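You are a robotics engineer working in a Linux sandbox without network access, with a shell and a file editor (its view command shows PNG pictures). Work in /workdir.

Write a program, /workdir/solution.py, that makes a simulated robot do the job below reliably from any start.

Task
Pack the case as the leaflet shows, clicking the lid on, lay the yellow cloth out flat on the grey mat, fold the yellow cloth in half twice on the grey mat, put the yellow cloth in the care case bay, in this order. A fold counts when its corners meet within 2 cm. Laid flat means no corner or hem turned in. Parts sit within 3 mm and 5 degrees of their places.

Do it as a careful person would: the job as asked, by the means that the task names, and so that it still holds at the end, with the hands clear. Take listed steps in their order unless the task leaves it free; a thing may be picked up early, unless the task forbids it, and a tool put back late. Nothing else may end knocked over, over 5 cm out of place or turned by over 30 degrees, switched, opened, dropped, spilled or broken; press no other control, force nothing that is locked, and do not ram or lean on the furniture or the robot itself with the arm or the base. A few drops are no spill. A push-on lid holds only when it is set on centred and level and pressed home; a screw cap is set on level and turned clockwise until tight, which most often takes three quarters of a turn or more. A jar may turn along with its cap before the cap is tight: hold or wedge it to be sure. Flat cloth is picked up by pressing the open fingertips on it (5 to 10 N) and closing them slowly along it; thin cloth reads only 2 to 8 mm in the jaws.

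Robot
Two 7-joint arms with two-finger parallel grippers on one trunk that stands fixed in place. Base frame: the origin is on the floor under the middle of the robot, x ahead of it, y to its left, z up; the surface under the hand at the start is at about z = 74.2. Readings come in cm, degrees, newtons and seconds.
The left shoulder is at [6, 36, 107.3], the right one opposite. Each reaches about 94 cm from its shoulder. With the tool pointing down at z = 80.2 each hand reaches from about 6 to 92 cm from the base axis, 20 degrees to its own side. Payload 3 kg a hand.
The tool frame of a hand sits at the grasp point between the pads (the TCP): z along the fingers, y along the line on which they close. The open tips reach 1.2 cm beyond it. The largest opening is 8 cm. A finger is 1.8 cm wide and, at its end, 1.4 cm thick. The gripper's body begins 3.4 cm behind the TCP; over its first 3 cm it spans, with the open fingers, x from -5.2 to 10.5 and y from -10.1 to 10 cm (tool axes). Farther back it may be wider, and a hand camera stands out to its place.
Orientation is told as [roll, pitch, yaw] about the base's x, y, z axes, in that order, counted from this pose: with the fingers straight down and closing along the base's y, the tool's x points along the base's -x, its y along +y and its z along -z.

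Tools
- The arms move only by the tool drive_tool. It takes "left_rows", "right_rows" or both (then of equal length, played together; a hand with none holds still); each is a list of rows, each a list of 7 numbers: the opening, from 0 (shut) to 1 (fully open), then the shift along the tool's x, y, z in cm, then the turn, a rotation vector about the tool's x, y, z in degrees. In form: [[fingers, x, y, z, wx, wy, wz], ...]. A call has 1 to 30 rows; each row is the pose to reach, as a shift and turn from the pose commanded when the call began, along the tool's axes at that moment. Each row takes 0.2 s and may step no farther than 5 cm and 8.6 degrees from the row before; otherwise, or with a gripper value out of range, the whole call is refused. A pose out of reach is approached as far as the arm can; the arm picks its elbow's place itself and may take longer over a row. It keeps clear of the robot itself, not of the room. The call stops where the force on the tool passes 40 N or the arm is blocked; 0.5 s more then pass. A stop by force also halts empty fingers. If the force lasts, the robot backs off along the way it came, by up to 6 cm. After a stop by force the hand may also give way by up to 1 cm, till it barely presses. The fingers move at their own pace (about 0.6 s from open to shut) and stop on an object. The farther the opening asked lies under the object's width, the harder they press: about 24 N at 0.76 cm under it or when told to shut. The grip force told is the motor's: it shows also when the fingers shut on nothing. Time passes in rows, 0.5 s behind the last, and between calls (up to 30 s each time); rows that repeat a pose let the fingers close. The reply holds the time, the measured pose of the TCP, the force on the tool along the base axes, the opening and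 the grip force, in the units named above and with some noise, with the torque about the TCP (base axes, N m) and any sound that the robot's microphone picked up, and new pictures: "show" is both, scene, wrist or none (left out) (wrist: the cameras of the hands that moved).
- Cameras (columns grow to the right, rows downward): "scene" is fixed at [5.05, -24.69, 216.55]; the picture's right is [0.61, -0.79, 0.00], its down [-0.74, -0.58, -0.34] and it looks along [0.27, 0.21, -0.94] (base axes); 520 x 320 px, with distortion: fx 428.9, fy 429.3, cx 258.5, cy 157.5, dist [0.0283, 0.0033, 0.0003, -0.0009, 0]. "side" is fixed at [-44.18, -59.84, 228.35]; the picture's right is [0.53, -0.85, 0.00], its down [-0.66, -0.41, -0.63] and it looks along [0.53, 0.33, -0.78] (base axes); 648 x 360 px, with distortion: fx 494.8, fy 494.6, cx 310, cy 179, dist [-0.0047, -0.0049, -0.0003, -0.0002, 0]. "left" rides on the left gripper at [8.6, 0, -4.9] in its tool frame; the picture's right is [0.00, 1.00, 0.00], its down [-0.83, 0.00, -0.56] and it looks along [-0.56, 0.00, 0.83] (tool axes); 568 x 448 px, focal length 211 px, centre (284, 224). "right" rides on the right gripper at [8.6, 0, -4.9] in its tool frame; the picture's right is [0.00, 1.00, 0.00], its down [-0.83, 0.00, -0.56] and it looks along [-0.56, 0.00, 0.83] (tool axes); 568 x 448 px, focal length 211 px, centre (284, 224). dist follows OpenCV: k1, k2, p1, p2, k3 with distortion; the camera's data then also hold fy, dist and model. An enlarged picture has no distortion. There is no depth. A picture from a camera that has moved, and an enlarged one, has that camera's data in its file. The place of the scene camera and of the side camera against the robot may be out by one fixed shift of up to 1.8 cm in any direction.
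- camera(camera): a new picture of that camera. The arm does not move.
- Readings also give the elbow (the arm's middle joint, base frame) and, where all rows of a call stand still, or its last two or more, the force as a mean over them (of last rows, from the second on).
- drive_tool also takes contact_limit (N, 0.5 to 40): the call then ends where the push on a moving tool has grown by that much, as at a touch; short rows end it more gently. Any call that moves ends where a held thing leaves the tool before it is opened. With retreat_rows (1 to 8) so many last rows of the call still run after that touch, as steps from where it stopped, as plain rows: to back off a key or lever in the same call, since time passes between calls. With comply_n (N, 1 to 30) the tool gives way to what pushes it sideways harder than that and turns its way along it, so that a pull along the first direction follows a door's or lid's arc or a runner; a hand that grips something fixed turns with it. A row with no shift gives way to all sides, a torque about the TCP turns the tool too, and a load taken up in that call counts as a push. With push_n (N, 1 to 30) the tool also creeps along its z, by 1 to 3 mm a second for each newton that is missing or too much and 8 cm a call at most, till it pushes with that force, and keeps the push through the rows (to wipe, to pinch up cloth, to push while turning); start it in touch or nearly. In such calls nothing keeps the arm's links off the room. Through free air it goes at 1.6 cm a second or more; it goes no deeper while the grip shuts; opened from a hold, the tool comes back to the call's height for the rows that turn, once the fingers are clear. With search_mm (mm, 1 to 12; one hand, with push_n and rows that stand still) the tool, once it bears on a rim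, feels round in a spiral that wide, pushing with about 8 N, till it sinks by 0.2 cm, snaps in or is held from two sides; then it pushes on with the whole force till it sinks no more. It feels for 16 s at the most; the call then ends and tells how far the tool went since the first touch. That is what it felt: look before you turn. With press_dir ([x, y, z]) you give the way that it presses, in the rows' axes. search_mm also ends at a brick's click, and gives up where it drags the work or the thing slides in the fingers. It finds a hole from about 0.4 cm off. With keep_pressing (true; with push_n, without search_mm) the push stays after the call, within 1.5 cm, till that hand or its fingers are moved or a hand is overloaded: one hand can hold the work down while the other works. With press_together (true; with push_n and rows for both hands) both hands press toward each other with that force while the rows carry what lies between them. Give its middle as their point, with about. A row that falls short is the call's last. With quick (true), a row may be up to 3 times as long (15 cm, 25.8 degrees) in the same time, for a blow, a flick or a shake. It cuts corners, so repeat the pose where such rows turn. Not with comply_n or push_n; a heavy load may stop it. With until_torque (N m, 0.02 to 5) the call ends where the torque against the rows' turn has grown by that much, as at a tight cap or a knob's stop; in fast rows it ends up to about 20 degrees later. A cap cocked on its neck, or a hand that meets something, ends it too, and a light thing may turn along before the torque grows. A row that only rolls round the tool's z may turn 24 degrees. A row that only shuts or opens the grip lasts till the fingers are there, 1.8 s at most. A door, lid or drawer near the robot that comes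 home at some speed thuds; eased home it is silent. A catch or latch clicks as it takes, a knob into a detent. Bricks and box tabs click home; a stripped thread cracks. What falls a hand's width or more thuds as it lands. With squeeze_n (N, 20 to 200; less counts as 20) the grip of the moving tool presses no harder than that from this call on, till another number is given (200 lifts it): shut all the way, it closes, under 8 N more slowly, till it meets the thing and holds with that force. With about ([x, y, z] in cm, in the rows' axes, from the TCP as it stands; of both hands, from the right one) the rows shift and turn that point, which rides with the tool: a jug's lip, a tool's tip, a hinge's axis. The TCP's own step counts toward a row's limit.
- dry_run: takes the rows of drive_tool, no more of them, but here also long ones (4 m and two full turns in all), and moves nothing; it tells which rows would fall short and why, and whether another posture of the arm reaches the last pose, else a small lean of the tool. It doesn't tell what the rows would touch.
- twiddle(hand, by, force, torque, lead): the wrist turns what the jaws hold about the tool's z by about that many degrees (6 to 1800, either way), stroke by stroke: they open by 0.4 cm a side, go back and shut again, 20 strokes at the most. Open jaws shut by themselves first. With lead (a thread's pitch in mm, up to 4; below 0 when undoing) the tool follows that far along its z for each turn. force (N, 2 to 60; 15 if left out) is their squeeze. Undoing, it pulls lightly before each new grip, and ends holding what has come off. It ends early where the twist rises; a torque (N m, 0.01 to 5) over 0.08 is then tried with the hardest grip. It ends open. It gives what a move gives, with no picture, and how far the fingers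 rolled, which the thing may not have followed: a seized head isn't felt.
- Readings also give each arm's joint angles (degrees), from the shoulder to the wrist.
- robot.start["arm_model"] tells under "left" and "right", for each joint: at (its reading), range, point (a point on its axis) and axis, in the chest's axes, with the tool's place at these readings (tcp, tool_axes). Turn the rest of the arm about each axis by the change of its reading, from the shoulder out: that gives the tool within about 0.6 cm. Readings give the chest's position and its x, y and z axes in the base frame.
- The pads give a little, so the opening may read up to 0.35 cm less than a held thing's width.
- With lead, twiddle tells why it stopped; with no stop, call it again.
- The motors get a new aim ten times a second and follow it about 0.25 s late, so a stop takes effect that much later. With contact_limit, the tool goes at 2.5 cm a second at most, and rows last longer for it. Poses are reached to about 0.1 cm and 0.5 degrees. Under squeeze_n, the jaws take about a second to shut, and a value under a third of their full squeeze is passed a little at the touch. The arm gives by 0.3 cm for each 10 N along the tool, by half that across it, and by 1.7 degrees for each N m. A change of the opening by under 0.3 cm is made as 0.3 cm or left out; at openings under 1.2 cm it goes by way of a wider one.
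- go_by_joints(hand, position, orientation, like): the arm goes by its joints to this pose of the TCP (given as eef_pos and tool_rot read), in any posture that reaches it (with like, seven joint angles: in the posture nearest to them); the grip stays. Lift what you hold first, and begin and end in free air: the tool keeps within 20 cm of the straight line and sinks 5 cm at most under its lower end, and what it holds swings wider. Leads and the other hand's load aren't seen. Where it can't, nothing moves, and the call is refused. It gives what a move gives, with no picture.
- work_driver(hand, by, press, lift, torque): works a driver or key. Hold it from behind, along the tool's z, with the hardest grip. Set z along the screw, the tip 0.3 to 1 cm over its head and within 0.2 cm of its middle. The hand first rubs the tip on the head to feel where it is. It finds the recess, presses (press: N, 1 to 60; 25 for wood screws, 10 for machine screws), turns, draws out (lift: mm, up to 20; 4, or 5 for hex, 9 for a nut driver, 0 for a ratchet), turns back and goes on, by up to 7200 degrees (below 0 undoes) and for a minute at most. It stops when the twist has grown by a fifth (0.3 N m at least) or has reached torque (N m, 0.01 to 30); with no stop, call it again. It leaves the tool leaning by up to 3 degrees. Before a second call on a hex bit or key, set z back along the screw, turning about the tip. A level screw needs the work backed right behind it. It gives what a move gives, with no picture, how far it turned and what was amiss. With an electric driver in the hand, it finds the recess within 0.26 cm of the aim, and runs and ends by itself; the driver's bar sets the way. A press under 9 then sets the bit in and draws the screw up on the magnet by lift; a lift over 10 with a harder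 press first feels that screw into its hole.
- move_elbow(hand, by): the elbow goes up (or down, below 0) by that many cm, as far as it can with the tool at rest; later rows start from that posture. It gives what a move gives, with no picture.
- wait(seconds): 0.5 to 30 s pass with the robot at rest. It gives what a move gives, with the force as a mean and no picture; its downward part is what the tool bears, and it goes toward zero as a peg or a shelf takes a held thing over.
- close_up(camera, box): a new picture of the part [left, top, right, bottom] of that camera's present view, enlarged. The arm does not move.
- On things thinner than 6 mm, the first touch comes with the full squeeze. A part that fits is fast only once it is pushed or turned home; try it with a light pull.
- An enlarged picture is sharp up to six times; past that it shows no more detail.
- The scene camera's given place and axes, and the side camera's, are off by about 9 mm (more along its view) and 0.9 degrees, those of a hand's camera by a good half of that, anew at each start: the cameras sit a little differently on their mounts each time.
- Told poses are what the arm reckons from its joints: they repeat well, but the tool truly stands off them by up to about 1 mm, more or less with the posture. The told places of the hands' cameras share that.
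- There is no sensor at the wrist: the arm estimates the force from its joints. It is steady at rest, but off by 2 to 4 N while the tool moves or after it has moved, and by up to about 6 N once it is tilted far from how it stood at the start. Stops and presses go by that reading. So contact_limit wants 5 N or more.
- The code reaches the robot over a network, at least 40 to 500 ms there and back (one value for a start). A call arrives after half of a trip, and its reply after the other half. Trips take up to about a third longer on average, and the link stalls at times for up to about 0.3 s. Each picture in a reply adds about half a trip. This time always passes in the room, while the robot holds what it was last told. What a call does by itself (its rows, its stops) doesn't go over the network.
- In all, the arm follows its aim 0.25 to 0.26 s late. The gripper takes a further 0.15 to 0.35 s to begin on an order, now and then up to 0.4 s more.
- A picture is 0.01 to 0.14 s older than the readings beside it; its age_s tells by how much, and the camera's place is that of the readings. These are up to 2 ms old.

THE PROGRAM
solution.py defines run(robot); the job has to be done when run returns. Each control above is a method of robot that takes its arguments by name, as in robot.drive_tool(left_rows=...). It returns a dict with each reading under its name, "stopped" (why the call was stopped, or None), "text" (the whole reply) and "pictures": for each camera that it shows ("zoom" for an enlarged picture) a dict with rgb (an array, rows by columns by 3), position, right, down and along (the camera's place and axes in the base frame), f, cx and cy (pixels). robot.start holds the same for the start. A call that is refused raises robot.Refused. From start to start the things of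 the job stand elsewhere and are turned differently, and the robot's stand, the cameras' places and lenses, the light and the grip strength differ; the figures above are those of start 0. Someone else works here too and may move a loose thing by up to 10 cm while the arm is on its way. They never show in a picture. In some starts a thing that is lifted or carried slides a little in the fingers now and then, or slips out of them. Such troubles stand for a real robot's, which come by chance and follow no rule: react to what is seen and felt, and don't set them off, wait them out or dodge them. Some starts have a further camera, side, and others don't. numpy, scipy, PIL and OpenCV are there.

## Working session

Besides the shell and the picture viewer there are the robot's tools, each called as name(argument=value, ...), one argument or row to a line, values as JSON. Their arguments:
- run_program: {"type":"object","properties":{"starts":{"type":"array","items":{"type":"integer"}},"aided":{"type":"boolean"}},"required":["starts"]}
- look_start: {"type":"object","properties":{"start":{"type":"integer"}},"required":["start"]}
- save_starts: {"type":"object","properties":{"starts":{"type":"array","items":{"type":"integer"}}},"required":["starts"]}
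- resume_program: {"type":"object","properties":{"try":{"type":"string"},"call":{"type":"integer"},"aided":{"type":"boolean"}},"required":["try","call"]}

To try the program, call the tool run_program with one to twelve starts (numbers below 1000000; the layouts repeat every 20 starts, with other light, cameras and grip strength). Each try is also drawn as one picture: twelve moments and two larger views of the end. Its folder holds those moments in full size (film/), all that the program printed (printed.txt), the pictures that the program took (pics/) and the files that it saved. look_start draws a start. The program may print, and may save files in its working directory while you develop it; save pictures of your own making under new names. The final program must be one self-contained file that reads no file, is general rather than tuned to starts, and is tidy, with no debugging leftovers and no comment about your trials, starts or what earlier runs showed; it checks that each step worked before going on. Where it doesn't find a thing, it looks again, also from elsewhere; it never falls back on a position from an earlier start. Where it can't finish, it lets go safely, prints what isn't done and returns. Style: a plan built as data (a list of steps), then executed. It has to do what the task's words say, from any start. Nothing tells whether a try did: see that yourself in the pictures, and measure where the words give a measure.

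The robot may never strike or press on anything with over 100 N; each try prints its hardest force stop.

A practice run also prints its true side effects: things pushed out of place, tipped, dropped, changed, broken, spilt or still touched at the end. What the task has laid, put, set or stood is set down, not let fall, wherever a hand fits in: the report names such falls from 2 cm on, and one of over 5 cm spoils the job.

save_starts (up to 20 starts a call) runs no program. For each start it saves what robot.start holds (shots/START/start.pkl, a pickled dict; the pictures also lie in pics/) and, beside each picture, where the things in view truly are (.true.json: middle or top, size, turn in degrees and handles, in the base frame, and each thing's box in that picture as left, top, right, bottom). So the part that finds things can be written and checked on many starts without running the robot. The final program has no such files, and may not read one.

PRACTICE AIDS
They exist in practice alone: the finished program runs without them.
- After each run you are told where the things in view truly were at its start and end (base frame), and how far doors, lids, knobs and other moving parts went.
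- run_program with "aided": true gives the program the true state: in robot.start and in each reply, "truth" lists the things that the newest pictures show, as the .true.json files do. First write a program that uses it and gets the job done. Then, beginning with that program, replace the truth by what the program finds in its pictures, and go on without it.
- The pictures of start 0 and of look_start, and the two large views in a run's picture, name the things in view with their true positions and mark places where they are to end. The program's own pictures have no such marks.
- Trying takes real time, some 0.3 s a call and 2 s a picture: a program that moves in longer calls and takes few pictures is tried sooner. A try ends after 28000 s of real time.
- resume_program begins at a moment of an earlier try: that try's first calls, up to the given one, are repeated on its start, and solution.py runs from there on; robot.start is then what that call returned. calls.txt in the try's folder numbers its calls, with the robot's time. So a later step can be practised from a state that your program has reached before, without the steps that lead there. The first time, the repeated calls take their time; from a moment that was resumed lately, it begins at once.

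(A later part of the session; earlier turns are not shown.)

```bash
cd /workdir && ls && wc -l src/*.py dev/full.py dev/devhead.py dev/chead.py && cat dev/full.py dev/chead.py dev/devhead.py dev/mk.sh dev/lg.sh
```

```text
__pycache__
dev
pics
runs
shots
solution.py
src
start0
v
    20 src/s00_head.py
   236 src/s10_geom.py
   287 src/s20_parts.py
   119 src/s30_cloth.py
   186 src/s40_rig.py
   158 src/s45_bench.py
   415 src/s50_pack.py
   171 src/s60_cloth_hands.py
   228 src/s70_spread.py
   120 src/s80_fold.py
    23 dev/full.py
    46 dev/devhead.py
   108 dev/chead.py
  2117 total
def run(robot):
    bench=Bench(robot); pk=Packer(bench); dr=Draper(bench); sp=Spreader(dr); f=Folder(dr); rig=bench.rig
    k=int(abs(robot.start['left_eef_pos'][0])*100)%2; TUNE['nudge']=(0.,1.2)[k]; note('variant',k)
    survey=dr.survey
    def capped(*a):
        if rig.state['clock']>T0+CAP: raise Trouble('time cap')
        return survey(*a)
    dr.survey=capped; CAP=520
    try:
        bench.get_bearings(); bench.locate_case(); pk.survey()
        for part in PARTS: pk.pack(part)
        pickle.dump({'table':bench.table,'mat':bench.mat.__dict__,'case':bench.case.__dict__,'mount':bench.rig.mount,'grey':bench.rig.grey},open('bench.pkl','wb'))
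        T0=rig.state['clock']; note('PACKED')
        o=sp.spread(); dims(o,'FLAT'); CAP=900
        if not f.fold_once(o): raise Trouble('fold 1')
        o=dr.survey(20); dims(o,'STRIP')
        if not f.fold_again(o): raise Trouble('fold 2')
        o=dr.survey(14); dims(o,'PACKET')
        f.square_up(o,2.8); o=dr.survey(14); dims(o,'SQUARED')
        if not f.stow(o): raise Trouble('stow')
        o=dr.survey(14); dims(o,'STOWED')
    except Trouble as e:
        note('TROUBLE',e); print('TROUBLE',e)
import glob
def restore(robot):
    """dev: a Bench as it was after packing, for resumed runs"""
    bench=Bench(robot); rig=bench.rig
    t=robot.camera(camera='scene')['truth']; T={x['name']:x for x in t}
    key=np.array(T['yellow cloth']['centre'][:2]); m=np.array((T['grey mat'].get('top') or T['grey mat']['centre'])[:2])
    best=None
    for f in glob.glob('/workdir/runs/0*/bench.pkl'):
        d=pickle.load(open(f,'rb')); run=f.split('/')[-2]
        if TRY and run!=TRY: continue
        e=np.linalg.norm(d['mat']['origin']-m)
        if best is None or e<best[0]: best=(e,d,run)
    d=best[1]; bench.table=d['table']; bench.mat=Frame(**d['mat']); bench.case=Frame(**d['case']); rig.mount=d['mount']; rig.grey=d['grey']
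    bench.packed=list(PARTS); bench.feet={p:bench.seat(p) for p in PARTS}
    for h in HANDS: rig.opening[h]=0. if rig.state[h+'_grasp_force']>5 else rig.width(h)
    bench.holding={h for h in HANDS if rig.opening[h]==0 and rig.width(h)>.08}
    note('restored',best[2],bench.mat); return bench
def cloth_truth(tag=None):
    t=truth('yellow cloth') or _SEEN.get('yellow cloth')
    if not t: return np.full((4,3),np.nan)
    if tag: note(tag,np.array(t['own_corners']).tolist(),'open',t['lies_open'],'top',t['top_z'])
    return np.array(t['own_corners'])
_SHOTS=[]
def _flush():
    n=len(_SHOTS); cols=4; S=320; M=np.zeros((-(-n//cols)*S,cols*S,3),np.uint8)
    for k,(im,tag) in enumerate(_SHOTS):
        im=cv2.resize(im,(S,S),interpolation=cv2.INTER_AREA); cv2.putText(im,'%d %s'%(k,tag),(3,14),0,0.5,(0,255,255),1); M[k//cols*S:k//cols*S+S,k%cols*S:k%cols*S+S]=im
    cv2.imwrite('shots.png',M[:,:,::-1])
def show_top(picture,centre,tag,half=21,z=74.3,marks=()):
    g=Grid(centre,half,320/2/half); im=np.ascontiguousarray(np.clip(np.nan_to_num(g.view(picture,z)),0,255).astype(np.uint8)[::-1,::-1])
    def px(xy): return tuple(int(round(v)) for v in (g.size-1-g.cells(xy))[::-1])
    for k,c in enumerate(cloth_truth()):
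        if np.isfinite(c).all():
            u=px(picture.on_plane(picture.pixels(c),z)); cv2.circle(im,u,3,(255,0,0),1); cv2.putText(im,str(k),(u[0]+4,u[1]),0,0.4,(255,0,0),1)
    for m in marks: cv2.drawMarker(im,px(m),(0,0,255),cv2.MARKER_CROSS,8,1)
    _SHOTS.append((im,tag)); _flush()
def snap(tag,target=None,r=20,cam='scene'):
    """dev: enlarged view of a fixed camera"""
    rig=_RIG[0]; robot=rig.robot
    if cam not in _CAM: _CAM[cam]=robot.camera(camera=cam)['pictures'][cam]
    p=_CAM[cam]; target=np.array(target if target is not None else (truth('yellow cloth') or _SEEN['yellow cloth'])['centre'],float)
    d=target-np.array(p['position']); z=d@p['along']; u=np.array([p['cx']+p['f']*(d@p['right'])/z,p['cy']+p['f']*(d@p['down'])/z]); k=r*p['f']/z
    H,W=p['rgb'].shape[:2]; u=np.clip(u,k,np.array([W,H])-k)
    o=robot.close_up(camera=cam,box=[int(u[0]-k),int(u[1]-k),int(u[0]+k),int(u[1]+k)])
    _SHOTS.append((np.ascontiguousarray(o['pictures']['zoom']['rgb']),tag)); _flush()
_CAM={}
def hand_snap(hand,tag,target=None,r=None):
    rig=_RIG[0]
    if target is None: im=rig.robot.camera(camera=hand)['pictures'][hand]['rgb']; im=im[:,60:-60]
    else:
        im=np.clip(np.nan_to_num(_look(rig,hand,target,r).rgb),0,255).astype(np.uint8); w=(im.shape[1]-im.shape[0])//2; im=im[:,w:im.shape[1]-w] if w>0 else im
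    _SHOTS.append((np.ascontiguousarray(im),tag)); _flush()
TRY=None
Picture.hide_=Picture.hide
def raw_snap(hand,*a,**k):
    Picture.hide=lambda *a:None
    try: _hs(hand,*a,**k)
    finally: Picture.hide=Picture.hide_
_hs=hand_snap; hand_snap=raw_snap
def variant():
    import os
    f='/workdir/dev/variant'; k=int(open(f).read()) if os.path.exists(f) else 0
    open(f,'w').write(str(k+1)); return k
def lean_place(dr,h,xy,z,yaw,tilt=None):
    p=dr.place(h,xy,z,yaw)
    return p if tilt is None else tilted(pose(xy,z,yaw),np.array(tilt,float))
def touch2(dr,P,extra=0.):
    rig=dr.rig; T=dr.bench.mat_top; top=T+12
    lift={h:TIP*np.cos(np.radians(np.hypot(*P[h][4:])))+.9*abs(np.sin(np.radians(np.hypot(*P[h][4:]))))*.6 for h in P}
    r=through(rig,{h:raised(rig.pose(h),max(top,rig.pose(h)[2])) for h in P},{h:raised(P[h],top) for h in P},{h:raised(P[h],T+lift[h]+2) for h in P},{h:raised(P[h],T+lift[h]+.45+extra) for h in P},step=4,rest=1)
    rig.play({h:[rig.pose(h)]*5 for h in P},push_n=4); return r,{h:(round(float(rig.pose(h)[2]-T-lift[h]),2),round(rig.force(h)[2])) for h in P}
def pinch2(dr,spots,opening=5.,push=8,rate=1.5,lift=1.0,tag='',shift=None):
    """spots: hand -> (xy, yaw[, tilt]); both at once"""
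    bench,rig=dr.bench,dr.rig; T=bench.mat_top
    for h in spots: rig.opening[h]=opening
    P={h:lean_place(dr,h,m[0],T+TIP,*m[1:]) for h,m in spots.items()}
    r,z=touch2(dr,P)
    if tag:
        for h in P: hand_snap(h,h+' touch',rig.pose(h)[:3]-[0,0,1],4.5)
    O=[*np.linspace(opening,0,2+int(rate*opening)),0,0,0,0]
    for h in P: rig.opening[h]=0
    def row(h,o):
        s=np.zeros(3) if not shift else at(shift[h],0.)@attitude(*rig.pose(h)[3:])*(1-o/opening)
        return [float(o)/8,*s.tolist(),0.,0.,0.]
    rig.state=rig.robot.drive_tool(**{h+'_rows':[row(h,o) for o in O] for h in P},push_n=push); w=[rig.width(h) for h in P]; st=rig.state['stopped']
    rig.play({h:[rig.pose(h)]*2 for h in P})
    rig.move({h:[raised(rig.pose(h),rig.pose(h)[2]+lift)] for h in P},step=1,rest=2)
    note('pinch2',tag,r,z,st,w,'->',[rig.width(h) for h in P]); return all(rig.width(h)>.09 for h in P)
def shifted(dr,base,d,z,keep=False):
    return {h:(np.r_[p[:2]+d,z,p[3:]] if keep else dr.place(h,p[:2]+d,z,p[3])) for h,p in base.items()}
def nudge(dr,h,xy,yaw,d,opening=5.,tilt=None,push=5,tag=''):
    rig=dr.rig; T=dr.bench.mat_top; rig.opening[h]=opening
    r,z=touch2(dr,{h:lean_place(dr,h,xy,T+TIP,yaw,tilt)})
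    p=rig.pose(h); r=rig.go(h,np.r_[p[:2]+d,p[2:]],step=.5,rest=1,push_n=push)
    rig.go(h,raised(rig.pose(h),T+6),step=2.,rest=1); note('nudge',z,r); return gaps('nudged '+tag)
def cloth_note(tag):
    t=truth('yellow cloth') or _SEEN.get('yellow cloth')
    if not t: return
    C=np.array(t['own_corners']); g={'%d%d'%(j,i):round(float(np.linalg.norm(C[i]-C[j])),1) for i in range(4) for j in range(i) if np.linalg.norm(C[i]-C[j])<6}
    note(tag,str((C-[0,0,74.2]).round(1).tolist()).replace(' ',''),t['lies_open'],round(t['top_z']-74.2,1),str(g).replace(' ','').replace("'",''))
def true_corner(xy):
    C=cloth_truth(); d=np.linalg.norm(C[:,:2]-xy,axis=1); return 'true %d %.1f'%(np.argmin(d),d.min()) if np.isfinite(d).all() else ''
def shown(picture,outline):
    ext=np.abs(outline.points-outline.centre).max()
    show_top(picture,outline.centre,'%d'%_RIG[0].state['clock'],11 if ext<10 else 21 if ext<19 else 26,marks=[t.xy for t in outline.tips()])
def dims(outline,tag):
    c=outline.corners(); P=list(zip(c,c[1:]+c[:1]))
    note(tag,'area',outline.area,'sides',np.array([np.linalg.norm(a.xy-b.xy) for a,b in P]),'flaw',np.array([t.flaw for t in c]),'bend',np.array([outline.bend(a,b) for a,b in P]),np.array([t.xy for t in c]).round(1).tolist()); cloth_note(tag)
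import pickle, time
_T0=time.time(); _LOG=open('log.txt','w'); _RIG=[]
np.set_printoptions(precision=2,suppress=True,linewidth=200)
def note(*a):
    t=_RIG[0].state['clock'] if _RIG else 0
    print('%6.1f %4d'%(t,time.time()-_T0),*[round(float(x),2) if isinstance(x,(float,np.floating)) else (repr(x) if isinstance(x,str) and '\n' in x else x) for x in a],file=_LOG,flush=True)
_look=Rig.look; _N=[0]
def _keep(self,hand,*a,**k):
    p=_look(self,hand,*a,**k); _N[0]+=1
    q=Picture.__new__(Picture); q.__dict__.update(p.__dict__); d=dict(q.__dict__); d['rgb']=d['rgb'].astype(np.float16)
    d.update(hand=hand,pose=self.pose(hand),width=self.width(hand),clock=self.state['clock'],truth=self.state.get('truth'))
    pickle.dump(d,open('look%03d.pkl'%_N[0],'wb')); note('   look',_N[0],hand)
    return p
Rig.look=_keep
_init=Rig.__init__
def _i(self,robot):
    if 'arm_model' not in robot.start: robot.start['arm_model']={h:{'point':[0,np.array([6,36*SIDE[h],0])]} for h in HANDS}
    _init(self,robot); _RIG[:]=[self]
Rig.__init__=_i
def truth(name):
    for t in _RIG[0].state.get('truth') or []:
        if t['name']==name: return t
_SEEN={}
def where(name):
    t=truth(name) or _SEEN.get(name)
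    if not t: return np.full(3,np.nan)
    return np.array(t.get('centre') or t.get('top'),float)
def inhand(hand,part):
    r=_RIG[0]; p=r.pose(hand); tool=attitude(*p[3:]); t=truth(part.name)
    if not t: return None
    return 'true',(where(part.name)-p[:3])@tool-[0,0,part.grip-part.height/2],{k:v for k,v in t.items() if k in('tilt',)}
_play=Rig.play
def _p(self,tracks,**o):
    r=_play(self,tracks,**o)
    for t in self.state.get('truth') or []: _SEEN[t['name']]=t
    for l in self.state['text'].split('\n'):
        if l.startswith('heard'): note('   ',l,[k for k in self.state if 'hear' in k or 'sound' in k])
    if r and ('changed by as much' not in r or max(np.linalg.norm(self.force(h)) for h in HANDS)>30): note('    STOP',r[:110],self.state.get(r))
    return r
Rig.play=_p

_ca=Rig.close_along
def _c(self,*a,**k):
    _ca(self,*a,**k)
    if self.state['stopped']: note('    STOP close',self.state['stopped'][:110])
Rig.close_along=_c
#!/bin/bash
# development build: sources + logging + an experiment's run()
cd /workdir; cat src/s[0-8]*.py dev/devhead.py dev/chead.py $1 > solution.py; python3 -m py_compile solution.py; date
#!/bin/bash
# compact log view: lg.sh run [grep-pattern] 
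grep -v "look " /workdir/runs/$1/log.txt | grep -E "${2:-.}" | sed "s/array//g; s/'true', //; s/  */ /g; s/stopped in row//; s/; the comm[a-z ,']*//; s/Frame(origin=//; s/np.float64//g" | awk '{$2=""; print}' | cut -c1-${3:-150}
```

```bash
cd /workdir && cat src/s00_head.py src/s10_geom.py src/s30_cloth.py
```

```text
"""Pack a care case, then lay out, fold and stow its cloth, with two arms.

All lengths are in cm and all angles in degrees, in the robot's base frame.
The hand cameras are calibrated on the mat first; everything else is found in their pictures.
"""
from dataclasses import dataclass

import cv2
import numpy as np
from scipy import ndimage, optimize
from scipy.spatial.transform import Rotation

HANDS = ("left", "right")
UP = np.array([0.0, 0.0, 1.0])


class Trouble(Exception):
    """A step cannot be completed."""


# ---------------------------------------------------------------- geometry and pictures

def unit(v):
    v = np.asarray(v, float)
    return v / max(np.linalg.norm(v), 1e-9)


def heading(degrees):
    return np.array([np.cos(np.radians(degrees)), np.sin(np.radians(degrees))])


def bearing(v):
    return float(np.degrees(np.arctan2(v[1], v[0])))


def wrap(degrees, period=360.0):
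    return (degrees + period / 2) % period - period / 2


def left_of(v):
    return np.array([-v[1], v[0]])


def at(xy, z):
    """Points of the plane lifted to height z."""
    xy = np.asarray(xy, float)[..., :2]
    return np.concatenate([xy, np.broadcast_to(np.asarray(z, float)[..., None], xy.shape[:-1] + (1,))], -1)


def turn(vector_degrees):
    return Rotation.from_rotvec(np.asarray(vector_degrees, float), degrees=True).as_matrix()


def attitude(yaw=0.0, pitch=0.0, roll=0.0):
    """Tool axes (as columns) for the robot's roll, pitch and yaw; all zero is fingers down."""
    return Rotation.from_euler("xyz", [roll, pitch, yaw], degrees=True).as_matrix() @ np.diag([-1.0, 1.0, -1.0])


@dataclass
class Frame:
    """A place and a direction on the table."""
    origin: np.ndarray
    yaw: float

    def world(self, ahead, left):
        return self.origin + np.multiply.outer(ahead, heading(self.yaw)) + np.multiply.outer(left, heading(self.yaw + 90))

    def local(self, xy):
        d = np.asarray(xy, float)[..., :2] - self.origin
        return np.stack([d @ heading(self.yaw), d @ heading(self.yaw + 90)], -1)


class Picture:
    """A hand camera's picture.

    `mount` corrects the told camera pose by a shift and a turn in camera axes.
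    `grey` is the mat's colour in this camera and sets the white balance.
    """

    def __init__(self, data, mount=np.zeros(6), grey=np.full(3, 120.0)):
        self.rgb = np.asarray(data["rgb"], np.float32) * (120 / grey).astype(np.float32)
        self.f, self.centre = float(data["f"]), np.array([data["cx"], data["cy"]], float) - 0.5
        self.told_position = np.array(data["position"], float)
        self.told_axes = np.array([data["right"], data["down"], data["along"]], float).T
        self.remount(mount)

    def remount(self, mount):
        self.position = self.told_position + self.told_axes @ mount[:3]
        self.axes = self.told_axes @ turn(mount[3:])
        return self

    def pixels(self, points):
        d = (np.asarray(points, float) - self.position) @ self.axes
        return self.centre + self.f * d[..., :2] / np.maximum(d[..., 2:], 1e-3)

    def on_plane(self, pixels, z):
        d = at((np.asarray(pixels, float) - self.centre) / self.f, 1.0) @ self.axes.T
        return (self.position + d * ((z - self.position[2]) / d[..., 2])[..., None])[..., :2]

    def colours(self, points, image=None):
        """What the picture shows at these points in space; NaN outside it."""
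        image = self.rgb if image is None else image
        uv = self.pixels(points).astype(np.float32)
        flat = uv.reshape(-1, 2)
        rows = np.resize(flat, (-(-len(flat) // 1024), 1024, 2))
        out = cv2.remap(image, rows, None, cv2.INTER_LINEAR, borderMode=cv2.BORDER_REPLICATE)
        out = out.reshape((-1,) + image.shape[2:])[:len(flat)]
        out[((flat < 0) | (flat > np.array(image.shape[1::-1]) - 1)).any(1)] = np.nan
        return out.reshape(uv.shape[:-1] + image.shape[2:])

    def hide(self, corners, margin):
        """Blanks the convex solid with these corners, widened by `margin` degrees."""
        mask = np.zeros(self.rgb.shape[:2], np.uint8)
        hull = cv2.convexHull(np.clip(self.pixels(corners), -2e4, 2e4).round().astype(np.int32))
        cv2.fillConvexPoly(mask, hull, 1)
        cv2.polylines(mask, [hull], True, 1, 1 + int(2 * self.f * np.radians(margin)))
        self.rgb[mask > 0] = np.nan

    def tones(self):
        """Per pixel, as logarithms: brightness against the mat, red against green, blue against green."""
        red, green, blue = np.moveaxis(np.log(blurred(self.rgb, 0.7) / 120 + 0.04), -1, 0)
        return np.dstack([green, red - green, blue - green])


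class Grid:
    """A square patch of the table as an image: rows run along x, columns along y."""

    def __init__(self, centre, half, density):
        self.density, self.size = density, int(round(2 * half * density))
        self.corner = np.asarray(centre, float)[:2] - (self.size - 1) / 2 / density

    def places(self, cells=None):
        if cells is None:
            cells = np.stack(np.meshgrid(np.arange(self.size), np.arange(self.size), indexing="ij"), -1)
        return self.corner + np.asarray(cells, float) / self.density

    def cells(self, xy):
        return (np.asarray(xy, float)[..., :2] - self.corner) * self.density

    def view(self, picture, z, image=None):
        return picture.colours(at(self.places(), z), image)


def box_corners(xs, ys, zs):
    return np.array([(x, y, z) for x in xs for y in ys for z in zs], float)


def blurred(image, sigma):
    return cv2.GaussianBlur(image, (0, 0), sigma)


def warmth(rgb):
    """Red against blue, whatever the brightness: low on grey, high on wood."""
    return (rgb[..., 0] - rgb[..., 2]) / (rgb[..., 0] + rgb[..., 2] + 10)


def peak(score):
    """The place of the highest score, to a fraction of a cell."""
    cell = np.array(np.unravel_index(np.argmax(score), score.shape))
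    place = cell.astype(float)
    for axis, step in enumerate(np.eye(2, dtype=int)):
        if 0 < cell[axis] < score.shape[axis] - 1:
            a, b, c = score[tuple(cell - step)], score[tuple(cell)], score[tuple(cell + step)]
            place[axis] += np.clip(0.5 * (a - c) / min(a - 2 * b + c, -1e-9), -0.5, 0.5)
    return place, float(score[tuple(cell)])


def find_rectangle(contrast, grid, length, width, yaws):
    """The rectangle that is high in `contrast` within and low just outside, with its weakest side's step."""
    contrast = np.nan_to_num(contrast, nan=float(np.nanmedian(contrast))).astype(np.float32)
    stencil = Grid((0, 0), np.hypot(length, width) / 2 + 2.5, grid.density)
    stencil.size |= 1
    offsets = stencil.places() - stencil.places().mean((0, 1))
    best = (-np.inf, None, 0.0)
    for yaw in yaws:
        local = Frame(np.zeros(2), yaw).local(offsets)
        sides = []
        for axis, sign in ((0, 1), (0, -1), (1, 1), (1, -1)):
            out = sign * local[..., axis] - (length, width)[axis] / 2
            kernel = -out * np.exp(-out ** 2 / 1.2) * (np.abs(local[..., 1 - axis]) < (width, length)[axis] / 2)
            kernel = np.where(kernel > 0, kernel / kernel[kernel > 0].sum(), -kernel / kernel[kernel < 0].sum())
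            sides.append(cv2.filter2D(contrast, -1, kernel.astype(np.float32), borderType=cv2.BORDER_REPLICATE))
        cell, score = peak(np.mean(sides, 0) + np.min(sides, 0))
        if score > best[0]:
            weakest = float(np.min(sides, 0)[tuple(np.round(cell).astype(int))])
            best = (score, Frame(grid.places(cell), float(yaw)), weakest)
    return best[1], best[2]


# ---------------------------------------------------------------- the mat and the camera mounts

MAT_SIDE = 36.0
MAT_THICKNESS = 0.2


def find_mat(picture, z):
    grid = Grid(picture.position, 60, 2.5)
    grey = -np.clip(warmth(grid.view(picture, z)), -0.3, 0.35)
    mat, _ = find_rectangle(grey, grid, MAT_SIDE, MAT_SIDE, np.arange(-44, 46, 3))
    mat, step = find_rectangle(grey, grid, MAT_SIDE, MAT_SIDE, mat.yaw + np.arange(-2, 2.1, 0.5))
    return mat if step > 0.04 else None


def mat_landmarks(pictures, mat, z):
    """Spots of the mat's grain that are seen in several pictures: (spot, picture, pixel) triples."""
    grid = Grid(mat.origin, 24, 6)
    patch, reach = 15, 24
    grains = []
    for picture in pictures:
        grey = np.log(picture.rgb.mean(2) + 10)
        view = grid.view(picture, z, grey)
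        view = np.nan_to_num(view, nan=float(np.nanmean(view)))
        grains.append(np.clip(blurred(view, 0.8) - blurred(view, 4), -0.06, 0.06))
    sightings, spots = [], 0
    for first, grain in enumerate(grains):
        for ahead in np.arange(-14, 14.1, 4.6):
            for left in np.arange(-14, 14.1, 4.6):
                r, c = np.round(grid.cells(mat.world(ahead, left))).astype(int)
                sample = grain[r - patch:r + patch + 1, c - patch:c + patch + 1]
                if min(r, c) < patch + reach or sample.std() < 0.003:
                    continue
                seen = [(first, np.array([r, c], float))]
                for other in range(first + 1, len(grains)):
                    area = grains[other][r - patch - reach:r + patch + reach + 1, c - patch - reach:c + patch + reach + 1]
                    cell, likeness = peak(cv2.matchTemplate(area, sample, cv2.TM_CCOEFF_NORMED))
                    if likeness > 0.6:
                        seen.append((other, cell + [r - reach, c - reach]))
                if len(seen) > 1:
                    sightings += [(spots, i, pictures[i].pixels(at(grid.places(cell), z))) for i, cell in seen]
                    spots += 1
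    return sightings


def calibrate(pictures, mat, z):
    """The mount correction of one camera under which its pictures of the mat agree, and the error left."""
    mount, error = np.zeros(6), np.inf
    for _ in range(2):
        sightings = mat_landmarks([p.remount(mount) for p in pictures], mat, z)
        if len(sightings) < 60:
            return mount, np.inf
        spot, shown_in, pixel = (np.array(column) for column in zip(*sightings))
        origin = np.unique(spot, return_index=True)[1][spot]
        later = origin != np.arange(len(spot))

        def gaps(trial):
            places = np.zeros((len(spot), 2))
            for i, picture in enumerate(pictures):
                places[shown_in == i] = picture.remount(trial).on_plane(pixel[shown_in == i], z)
            return (places - places[origin])[later].ravel()

        for scale in (0.5, 0.05):
            mount = optimize.least_squares(lambda m: np.r_[gaps(m), 0.03 * m], mount, loss="cauchy", f_scale=scale).x
        error = float(np.median(np.abs(gaps(mount))))
    return mount, error


# ---------------------------------------------------------------- the cloth as pictures show it

def yellowness(tones):
    """From 0 to 1: how far a colour lies from the table's, the mat's and the case's toward the cloth's."""
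    return np.clip((-tones[..., 2] - 0.30) / 0.3, 0, 1) * (tones[..., 1] > 0.05) * (tones[..., 1] < 0.36)


def cloth_places(pictures, centre, z):
    """Places at height z, half a cm apart, of the largest patch that is yellow in all these pictures."""
    grid = Grid(centre, 50, 2)
    votes = np.array([grid.view(p, z, yellowness(p.tones()).astype(np.float32)) for p in pictures])
    yellow = (np.nan_to_num(votes, nan=1).min(0) > 0.5) & np.isfinite(votes).any(0)
    labels, count = ndimage.label(ndimage.binary_opening(yellow))
    if not count:
        return np.zeros((0, 2))
    return grid.places()[labels == 1 + np.argmax(np.bincount(labels.ravel())[1:])]


@dataclass
class Tip:
    """A point of the cloth's outline: the way into the cloth, the angle there, and how crooked its two sides are."""
    xy: np.ndarray
    inward: np.ndarray
    angle: float
    crooked: float

    @property
    def flaw(self):
        """Under 1 for what looks like a corner of the cloth lying open."""
        return max(abs(self.angle - 89) / 13, self.crooked / 0.3)


class Outline:
    """The cloth's outline at height z, as places 0.2 cm apart, counterclockwise."""
    STEP = 0.2

    def __init__(self, picture, centre, z, half=30.0):
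        self.grid = Grid(centre, half, 10)
        yellow = self.grid.view(picture, z, yellowness(picture.tones()).astype(np.float32))
        labels, count = ndimage.label(ndimage.binary_opening(np.nan_to_num(yellow) > 0.5, iterations=2))
        if (labels > 0).sum() < 30 * self.grid.density ** 2:
            raise Trouble("the cloth is not in the picture")
        self.mask = ndimage.binary_fill_holes(labels == 1 + np.argmax(np.bincount(labels.ravel())[1:]))
        self.area = self.mask.sum() / self.grid.density ** 2
        self.centre = self.grid.places(ndimage.center_of_mass(self.mask))
        unseen = np.isnan(yellow)
        unseen[[0, -1]] = unseen[:, [0, -1]] = True
        self.whole = not (ndimage.binary_dilation(self.mask, iterations=4) & unseen).any()
        contour = max(cv2.findContours(self.mask.astype(np.uint8), cv2.RETR_EXTERNAL, cv2.CHAIN_APPROX_NONE)[0], key=len)
        points = ndimage.gaussian_filter1d(self.grid.places(contour[:, 0, ::-1]), 1.5, axis=0, mode="wrap")
        if np.sum(points[:, 0] * np.roll(points[:, 1], -1) - points[:, 1] * np.roll(points[:, 0], -1)) < 0:
            points = points[::-1]
        run = np.r_[0, np.cumsum(np.linalg.norm(points - np.roll(points, -1, 0), axis=1))]
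        marks = np.arange(0, run[-1], self.STEP)
        self.points = np.stack([np.interp(marks, run[:-1], column, period=run[-1]) for column in points.T], 1)

    def stretch(self, index, start, end):
        """The outline from `start` to `end` cm beyond this point."""
        return self.points[(index + np.arange(round(start / self.STEP), round(end / self.STEP) + 1)) % len(self.points)]

    def nearest(self, xy):
        return int(np.argmin(np.linalg.norm(self.points - xy, axis=1)))

    def tip(self, index, side=4.0):
        sides = [self.stretch(index, -side, -0.8)[::-1], self.stretch(index, 0.8, side)]
        ways = [unit(np.polyfit(np.arange(len(points)), points, 1)[0]) for points in sides]
        crooked = max(np.ptp(points @ left_of(way)) for points, way in zip(sides, ways))
        angle = (bearing(ways[0]) - bearing(ways[1])) % 360
        return Tip(self.points[index], heading(bearing(ways[1]) + angle / 2), angle, crooked)

    def edge(self, xy, half=3.5):
        """The point of the outline's straightened course next to xy, and the way into the cloth there."""
        points = self.stretch(self.nearest(xy), -half, half)
        way, middle = unit(np.polyfit(np.arange(len(points)), points, 1)[0]), points.mean(0)
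        return middle + way * ((xy - middle) @ way), left_of(way)

    def box(self):
        """The middle and the direction of the smallest rectangle around the outline."""
        middle, _, yaw = cv2.minAreaRect(self.points.astype(np.float32))
        return Frame(np.array(middle), wrap(yaw, 90.0))

    def corners(self):
        """The outermost points toward near right, far right, far left and near left, taking the outline as a box."""
        yaw = self.box().yaw
        return [self.tip(int(np.argmax(self.points @ heading(yaw + slant)))) for slant in (-135, -45, 45, 135)]

    def bend(self, first, second):
        """How far the outline strays from the straight line on its way from one tip to the next."""
        start = self.nearest(first.xy)
        points = self.stretch(start, 0, (self.nearest(second.xy) - start) % len(self.points) * self.STEP)
        return float(np.abs((points - first.xy) @ left_of(unit(second.xy - first.xy))).max())

    def tips(self):
        """The points where the outline turns sharply."""
        reach = round(2.0 / self.STEP)
        before, after = self.points - np.roll(self.points, reach, 0), np.roll(self.points, -reach, 0) - self.points
        turning = np.degrees(np.arctan2(before[:, 0] * after[:, 1] - before[:, 1] * after[:, 0], (before * after).sum(1)))
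        sharp = (turning > 35) & (turning == ndimage.maximum_filter1d(turning, 2 * reach + 1, mode="wrap"))
        return [self.tip(index) for index in np.flatnonzero(sharp)]


def bared_width(picture, hem, inward, z):
    """How much of the lower layer shows beside the upper one's hem, a faint line; None if there is no such line."""
    step = 0.025
    along, into = np.arange(-4.0, 4.0, step), np.arange(-0.6, 2.6, step)
    points = at(hem + along[:, None, None] * left_of(inward) + into[:, None] * inward, z)
    yellow = np.nan_to_num(picture.colours(points, yellowness(picture.tones()).astype(np.float32)))
    depth = into - into[0] - ndimage.gaussian_filter1d((1 - yellow).sum(1) * step, 4)[:, None]
    bright = np.log(np.nan_to_num(picture.colours(points)[..., :2].sum(-1), nan=200) + 1)
    sharp, soft = (ndimage.gaussian_filter(bright, (5, width), order=(0, 1)) for width in (0.9, 2.5))
    line = np.clip((sharp - soft) / (np.median(np.abs(sharp - soft)) + 1e-6), -3, 8) * (depth > 0.2)
    score, total = np.zeros(len(into)), np.zeros(len(into))
    for row, depths in zip(line[::8], depth[::8]):
        options = np.stack([np.roll(score, shift) - abs(shift) for shift in (-1, 0, 1)])
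        score, total = options.max(0) + row, total[(np.arange(len(into)) + 1 - options.argmax(0)) % len(into)] + depths
    rows = len(line[::8])
    note("      line", score.max() / rows, total[np.argmax(score)] / rows)
    return total[np.argmax(score)] / rows if score.max() > 2.8 * rows else None
```

```bash
cd /workdir && cat src/s40_rig.py src/s45_bench.py
```

```text
# ---------------------------------------------------------------- the arms

TIP = 1.2                                       # the fingertips reach this far beyond the TCP
CAMERA_PLACE = np.array([8.6, 0.0, -4.9])       # in tool axes
CAMERA_AXES = np.array([[0.0, -0.83, -0.56], [1.0, 0.0, 0.0], [0.0, -0.56, 0.83]])
PICTURE_SIZE = np.array([568, 448])
FOCAL_LENGTH = 211.0
NEAREST, REACH = 31.5, 76.0                     # from the shoulder, on the level, with the fingers down
WRIST = 20.7                                    # from the TCP back to the wrist
SIDE = {"left": 1, "right": -1}
OTHER = {"left": "right", "right": "left"}


def pose(xy, z, yaw=0.0, pitch=0.0, roll=0.0):
    return np.array([xy[0], xy[1], z, yaw, pitch, roll], float)


def raised(place, z):
    return np.r_[place[:2], z, place[3:]]


class Rig:
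    """Both arms and their cameras. A pose is [x, y, z, yaw, pitch, roll] of the TCP."""

    def __init__(self, robot):
        self.robot = robot
        self.state = robot.start
        chest = np.array(self.state["chest position"])
        self.shoulder = {h: (chest + self.state["arm_model"][h]["point"][1])[:2] for h in HANDS}
        self.shoulder_height = chest[2]
        self.opening = {h: 8.0 for h in HANDS}
        self.mount = {h: np.zeros(6) for h in HANDS}
        self.grey = {h: np.full(3, 120.0) for h in HANDS}
        self.heard = []

    # readings

    def pose(self, hand):
        roll, pitch, yaw = self.state[hand + "_tool_rot"]
        position = self.state[hand + "_eef_pos"]
        return pose(position, position[2], self.wrist_yaw(hand, position, yaw), pitch, roll)

    def width(self, hand):
        return self.state[hand + "_width"]

    def force(self, hand):
        return np.array(self.state[hand + "_contact_force"])

    def stretch(self, hand, xy):
        return np.linalg.norm(np.asarray(xy)[..., :2] - self.shoulder[hand], axis=-1)

    def easy_yaw(self, hand, xy):
        """The yaw in the middle of the wrist's range."""
        return bearing(np.asarray(xy[:2]) - self.shoulder[hand]) - 45 * SIDE[hand]

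    def wrist_yaw(self, hand, xy, yaw, period=360.0):
        """Of the yaws that equal this one up to `period`, the one nearest the middle of the wrist's range."""
        middle = self.easy_yaw(hand, xy)
        return middle + wrap(yaw - middle, period)

    def lean(self, hand, xy, yaw):
        """The least pitch at which the hand reaches this place with this yaw; 90 if none does."""
        distance = self.stretch(hand, xy)
        shift = np.clip(distance, NEAREST, REACH) - distance
        outward = heading(yaw) @ unit(np.asarray(xy[:2]) - self.shoulder[hand])
        return float(np.degrees(np.arcsin(shift / WRIST / outward))) if abs(shift) < WRIST * abs(outward) else 90.0 * bool(shift)

    # moves

    def play(self, tracks, **options):
        """Drives the hands through these poses, one per row. Returns why it stopped early, or None."""
        base = {hand: self.pose(hand) for hand in tracks}
        done, total = 0, len(next(iter(tracks.values())))
        while done < total:
            count = min(30, total - done)
            for hand, track in tracks.items():
                turned = np.linalg.norm(np.array(track[done:done + count])[:, 3:] - base[hand][3:], axis=1)
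                count = min(count, max(1, int(np.argmax(np.r_[turned, np.inf] > 120))))
            rows = {}
            for hand, track in tracks.items():
                axes = attitude(*base[hand][3:])
                rows[hand + "_rows"] = [
                    [self.opening[hand] / 8, *((p[:3] - base[hand][:3]) @ axes).tolist(),
                     *Rotation.from_matrix(axes.T @ attitude(*p[3:])).as_rotvec(degrees=True).tolist()]
                    for p in track[done:done + count]]
                base[hand] = track[done + count - 1]
            self.state = self.robot.drive_tool(**rows, **options)
            if self.state.get("heard"):
                self.heard.append(str(self.state["heard"]))
            short = [key for key in self.state if "out of reach" in key]
            if self.state["stopped"] or short:
                return self.state["stopped"] or short[0]
            done += count
        return None

    def move(self, paths, step=4.0, rest=0, smooth=False, **options):
        """Moves the hands together through their waypoints, by at most `step` cm a row, and rests for some rows."""
        paths = {hand: np.vstack([self.pose(hand), path]) for hand, path in paths.items()}
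        legs = np.max([np.maximum(np.linalg.norm(np.diff(path[:, :3], axis=0), axis=1) / step,
                                  np.linalg.norm(np.diff(path[:, 3:], axis=0), axis=1) / 7.0)
                       for path in paths.values()], 0)
        if smooth:
            marks = np.r_[0, np.cumsum(legs + 1e-6)]
            ramp = np.arange(1, np.ceil(marks[-1]) + 4)
            pace = np.minimum(1, np.minimum(ramp, ramp[::-1]) / 4)
            times = np.cumsum(pace) / pace.sum() * marks[-1]
        else:
            marks = np.r_[0, np.cumsum(np.maximum(1, np.ceil(legs - 0.02)))]
            times = np.arange(1, marks[-1] + 1)
        times = np.r_[times, [marks[-1]] * rest]
        return self.play({hand: np.stack([np.interp(times, marks, column) for column in path.T], 1)
                          for hand, path in paths.items()}, **options)

    def go(self, hand, *path, **options):
        return self.move({hand: path}, **options)

    def unwind(self, hand, target):
        """Goes by the joints to a pose in free air, into the posture with the elbow up."""
        azimuth = bearing(target[:2] - self.shoulder[hand])
        like = [-SIDE[hand] * azimuth, 0, 0, 125, 0, 55, SIDE[hand] * (target[3] - azimuth)]
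        try:
            self.state = self.robot.go_by_joints(hand=hand, position=target[:3].tolist(),
                                                 orientation=target[:2:-1].tolist(), like=like)
        except self.robot.Refused:
            pass

    def twisted(self, hand):
        return abs(self.state[hand + "_joint angles"][4]) > 60

    def settle(self, hand, target, tolerance=0.035):
        """Takes out what is left of the way to `target`."""
        for _ in range(3):
            gap = target - self.pose(hand)
            if np.linalg.norm(gap[:2]) < tolerance and abs(gap[2]) < 0.1 and np.abs(gap[4:]).max() < 0.35:
                break
            self.go(hand, target, rest=1)

    def set_opening(self, hands, opening, **options):
        for hand in hands:
            self.opening[hand] = float(np.clip(opening, 0, 8))
        return self.play({hand: [self.pose(hand)] * 2 for hand in hands}, **options)

    def close_along(self, hands, openings, **options):
        """Takes the fingers through these openings, one per row."""
        for hand in hands:
            self.opening[hand] = openings[-1]
        rows = [[float(opening) / 8] + [0.0] * 6 for opening in openings]
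        self.state = self.robot.drive_tool(**{hand + "_rows": rows for hand in hands}, **options)

    def lower(self, hand, z, step=0.25, limit=5.0):
        """Goes straight down to z, and tells whether something stopped it first."""
        return self.go(hand, raised(self.pose(hand), z), step=step, contact_limit=limit) is not None

    # cameras

    @staticmethod
    def viewpoint(target, distance, yaw, pitch, straight_down=False):
        """The pose that has the camera this far from `target`: facing it, or right above it."""
        tool = attitude(yaw, pitch)
        position = np.asarray(target) - tool @ CAMERA_PLACE + distance * (UP if straight_down else -tool @ CAMERA_AXES[:, 2])
        return pose(position, position[2], yaw, pitch)

    def look(self, hand, target=None, radius=None):
        """A picture, enlarged around `target` if one is given, with the hand itself blanked."""
        place = self.pose(hand)
        tool = attitude(*place[3:])
        if target is None:
            data = self.robot.camera(camera=hand)["pictures"][hand]
        else:
            offset = ((np.asarray(target) - place[:3]) @ tool - CAMERA_PLACE) @ CAMERA_AXES
            depth = max(offset[2], 1.0)
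            half = PICTURE_SIZE / PICTURE_SIZE[1] * np.clip(radius * FOCAL_LENGTH / depth, 38, PICTURE_SIZE[1] / 2)
            middle = np.clip(PICTURE_SIZE / 2 + FOCAL_LENGTH * offset[:2] / depth, half, PICTURE_SIZE - half)
            box = np.clip(np.r_[middle - half, middle + half].round(), 0, np.tile(PICTURE_SIZE, 2))
            data = self.robot.close_up(camera=hand, box=box.astype(int).tolist())["pictures"]["zoom"]
        picture = Picture(data, self.mount[hand], self.grey[hand])
        gap = self.width(hand) / 2
        margin = 0.8 if self.mount[hand].any() else 5.0
        for side in (1, -1):
            finger = np.r_[box_corners((-0.95, 0.95), (side * gap, side * (gap + 1.45)), (TIP, -1.0)),
                           box_corners((-1.1, 1.1), (side * (gap + 0.3), side * (gap + 2.8)), (-3.2, -4.4))]
            picture.hide(finger @ tool.T + place[:3], margin)
        picture.hide(box_corners((-3.2, 3.2), (-10.1, 10.1), (-3.4, -5.0)) @ tool.T + place[:3], margin)
        return picture


# ---------------------------------------------------------------- the job: getting one's bearings

CRUISE = 14.0  # height of the TCP over the table at which an empty hand passes over everything loose


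class Bench:
    """What is known about the table, and the moves that all steps share."""

    def __init__(self, robot):
        self.rig = Rig(robot)
        self.table = None
        self.mat = None
        self.case = None
        self.feet = {}     # part -> where its foot stands
        self.lying = {}    # part -> bearing from its top to its foot; `feet` then holds its grasp point
        self.packed = []
        self.holding = set()  # the hands that hold the cloth
        self.heap = np.zeros((0, 2))  # places that the loose cloth covers

    @property
    def mat_top(self):
        return self.table + MAT_THICKNESS

    def floor_at(self, xy, radius=0.0):
        if self.case and (np.abs(self.case.local(xy)) < [CASE_LENGTH / 2, CASE_WIDTH / 2]).all():
            return self.table + (CASE_RACK if self.case.local(xy)[0] > RACK_EDGE else CASE_FLOOR)
        return self.mat_top if np.abs(self.mat.local(xy)).max() < MAT_SIDE / 2 + radius else self.table

    def case_walls(self):
        """Places, half a cm apart, along the walls of the case and of its bay."""
        along, across = np.arange(-CASE_LENGTH / 2, CASE_LENGTH / 2, 0.5), np.arange(-CASE_WIDTH / 2, CASE_WIDTH / 2, 0.5)
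        return np.concatenate([self.case.world(along, side * CASE_WIDTH / 2) for side in (1, -1)]
                              + [self.case.world(a, across) for a in (-CASE_LENGTH / 2, RACK_EDGE, CASE_LENGTH / 2)])

    def seat(self, part):
        """Where the part's foot belongs."""
        if part is LID:
            return self.seat(TIN) + UP * (TIN.height + 0.35 - LID.height)
        return at(self.case.world(HOLE_ROW, HOLES[part][0]), self.table + CASE_FLOOR)

    def hand_for(self, xy):
        return "right" if self.rig.stretch("right", xy) < REACH else "left"

    def rest_pose(self, hand):
        return pose((40, 56 * SIDE[hand]), self.table + 32)

    def fly(self, hand, target, **options):
        """Takes an empty hand to `target`, up and over whatever is on the table."""
        start = self.rig.pose(hand)
        path = [target]
        if np.linalg.norm(start[:2] - target[:2]) > 1.5 or np.abs(start[3:] - target[3:]).max() > 10:
            level = self.table + CRUISE
            path = [raised(p, level) for p in (start, target) if p[2] < level - 0.3] + path
        stopped = self.rig.go(hand, *path, **options)
        if stopped or self.rig.twisted(hand):
            note("untwist", stopped, self.rig.state[hand + "_joint angles"])
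            outward = unit(target[:2] - self.rig.shoulder[hand])
            if (self.rig.shoulder[hand][1] + 48 * outward[1] - self.rig.pose(OTHER[hand])[1]) * SIDE[hand] < 40:
                outward = heading(10 * SIDE[hand])
            neutral = pose(self.rig.shoulder[hand] + 48 * outward, self.table + 30, target[3])
            self.rig.go(hand, raised(self.rig.pose(hand), neutral[2]), neutral)
            self.rig.unwind(hand, neutral)
            stopped = self.rig.go(hand, raised(target, max(target[2], self.table + CRUISE)), target, **options)
        return not stopped

    def park(self, hand):
        start, rest = self.rig.pose(hand), self.rest_pose(hand)
        if np.linalg.norm(start[:3] - rest[:3]) > 2:
            self.rig.go(hand, raised(start, max(start[2], self.table + CRUISE)), rest)

    def give_room(self, hand, xy):
        """Parks the other hand if it is free and near the place that this one is going to."""
        other = OTHER[hand]
        if other not in self.holding and (self.rig.pose(other)[1] - xy[1]) * SIDE[other] < 55:
            self.park(other)

    def view(self, hand, target, distance, yaw, pitch, radius, straight_down=False):
        """A picture of `target` from the given distance and direction, or from as near to that as the hand reaches."""
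        place = self.rig.viewpoint(target, distance, yaw, pitch, straight_down)
        outward = place[:2] + WRIST * np.sin(np.radians(pitch)) * heading(yaw) - self.rig.shoulder[hand]
        length = np.linalg.norm(outward)
        place[:2] += unit(outward) * (np.clip(length, NEAREST + 1, REACH - 2) - length)
        self.give_room(hand, place)
        self.fly(hand, place, rest=1)
        return self.rig.look(hand, target, radius)

    def get_bearings(self, table_guess=74.0):
        """Finds the mat, feels its height, calibrates both hand cameras on it and finds the case."""
        rig = self.rig
        self.table = table_guess
        rig.move({"left": [self.rest_pose("left")], "right": [pose((55, -24), self.table + 34, 0, 25)]}, rest=1)
        for xy in ((55, -24), (50, -5), (62, -14), (45, -38)):
            rig.go("right", pose(xy, self.table + 34, 0, 25), rest=1)
            survey = rig.look("right")
            self.mat = find_mat(survey, self.mat_top)
            if self.mat:
                break
        else:
            raise Trouble("the grey mat was not found")
        self.feel_mat()
        for hand in reversed(HANDS):
            self.calibrate_camera(hand)
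        self.mat = find_mat(survey.remount(rig.mount["right"]), self.mat_top) or self.mat

    def feel_mat(self):
        rig = self.rig
        spot = self.mat.world(-6.0, -4.0)
        self.fly("right", pose(spot, self.mat_top + TIP + 3))
        for _ in range(4):
            rig.lower("right", self.mat_top + TIP - 3, step=0.2, limit=6.0)
            touch = rig.pose("right")
            rig.play({"right": [touch] * 4}, push_n=5)
            if rig.force("right")[2] > 2:
                break
        else:
            raise Trouble("the mat was not felt")
        self.table = rig.pose("right")[2] - TIP - MAT_THICKNESS

    def calibrate_camera(self, hand):
        rig = self.rig
        target = at(self.mat.world(-3.0, 4.0 * SIDE[hand]), self.mat_top)
        views = [(34, 0, 26), (25, 25, 8), (25, -100, 12), (32, -70, 20), (28, -35, 30), (22, -50, 0)]
        pictures = []
        for distance, yaw, pitch in views:
            pictures.append(self.view(hand, target, distance, yaw * SIDE[hand], pitch, 17))
            if len(pictures) >= 4:
                mount, error = calibrate(pictures, self.mat, self.mat_top)
                if error < 0.05 and np.abs(mount).max() < 3:
                    rig.mount[hand] = mount
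                    shown = Grid(target, 12, 1).view(pictures[0], self.mat_top)
                    rig.grey[hand] = np.nanmedian(shown.reshape(-1, 3), 0)
                    return
        raise Trouble(f"the {hand} camera could not be calibrated on the mat")

    def locate_case(self):
        for ahead, left, yaw in ((-3, -24, 0), (0, -34, 20), (-8, -14, -20)):
            target = at(self.mat.world(ahead, left), self.table)
            case = find_case(self.view("right", target, 44, yaw, 22, 40), self.table)
            if case is None:
                continue
            row = at(case.world(HOLE_ROW, 0.0), self.table + CASE_RACK)
            if self.refit_case(self.view("right", row, 26, case.yaw, 22, 12), case, 2.0):
                return
        raise Trouble("the case was not found")

    def refit_case(self, picture, case, shift, standing=(), focus=0.0):
        """Takes the exact place of the case from its empty holes, if it lies within `shift` of `case`."""
        empty = [part for part in HOLES if part not in self.packed]
        if shift:
            case, _ = find_holes(picture, case, self.table, empty, shift, 4.5 if len(empty) > 1 else 0)
        case = fit_case(picture, case, self.table, empty, standing, focus)
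        note("case", case, shift, "err", case and case.origin - where("pine care case")[:2])
        if case:
            self.case = case
            self.feet.update({part: self.seat(part) for part in self.packed})
        return bool(case)
```

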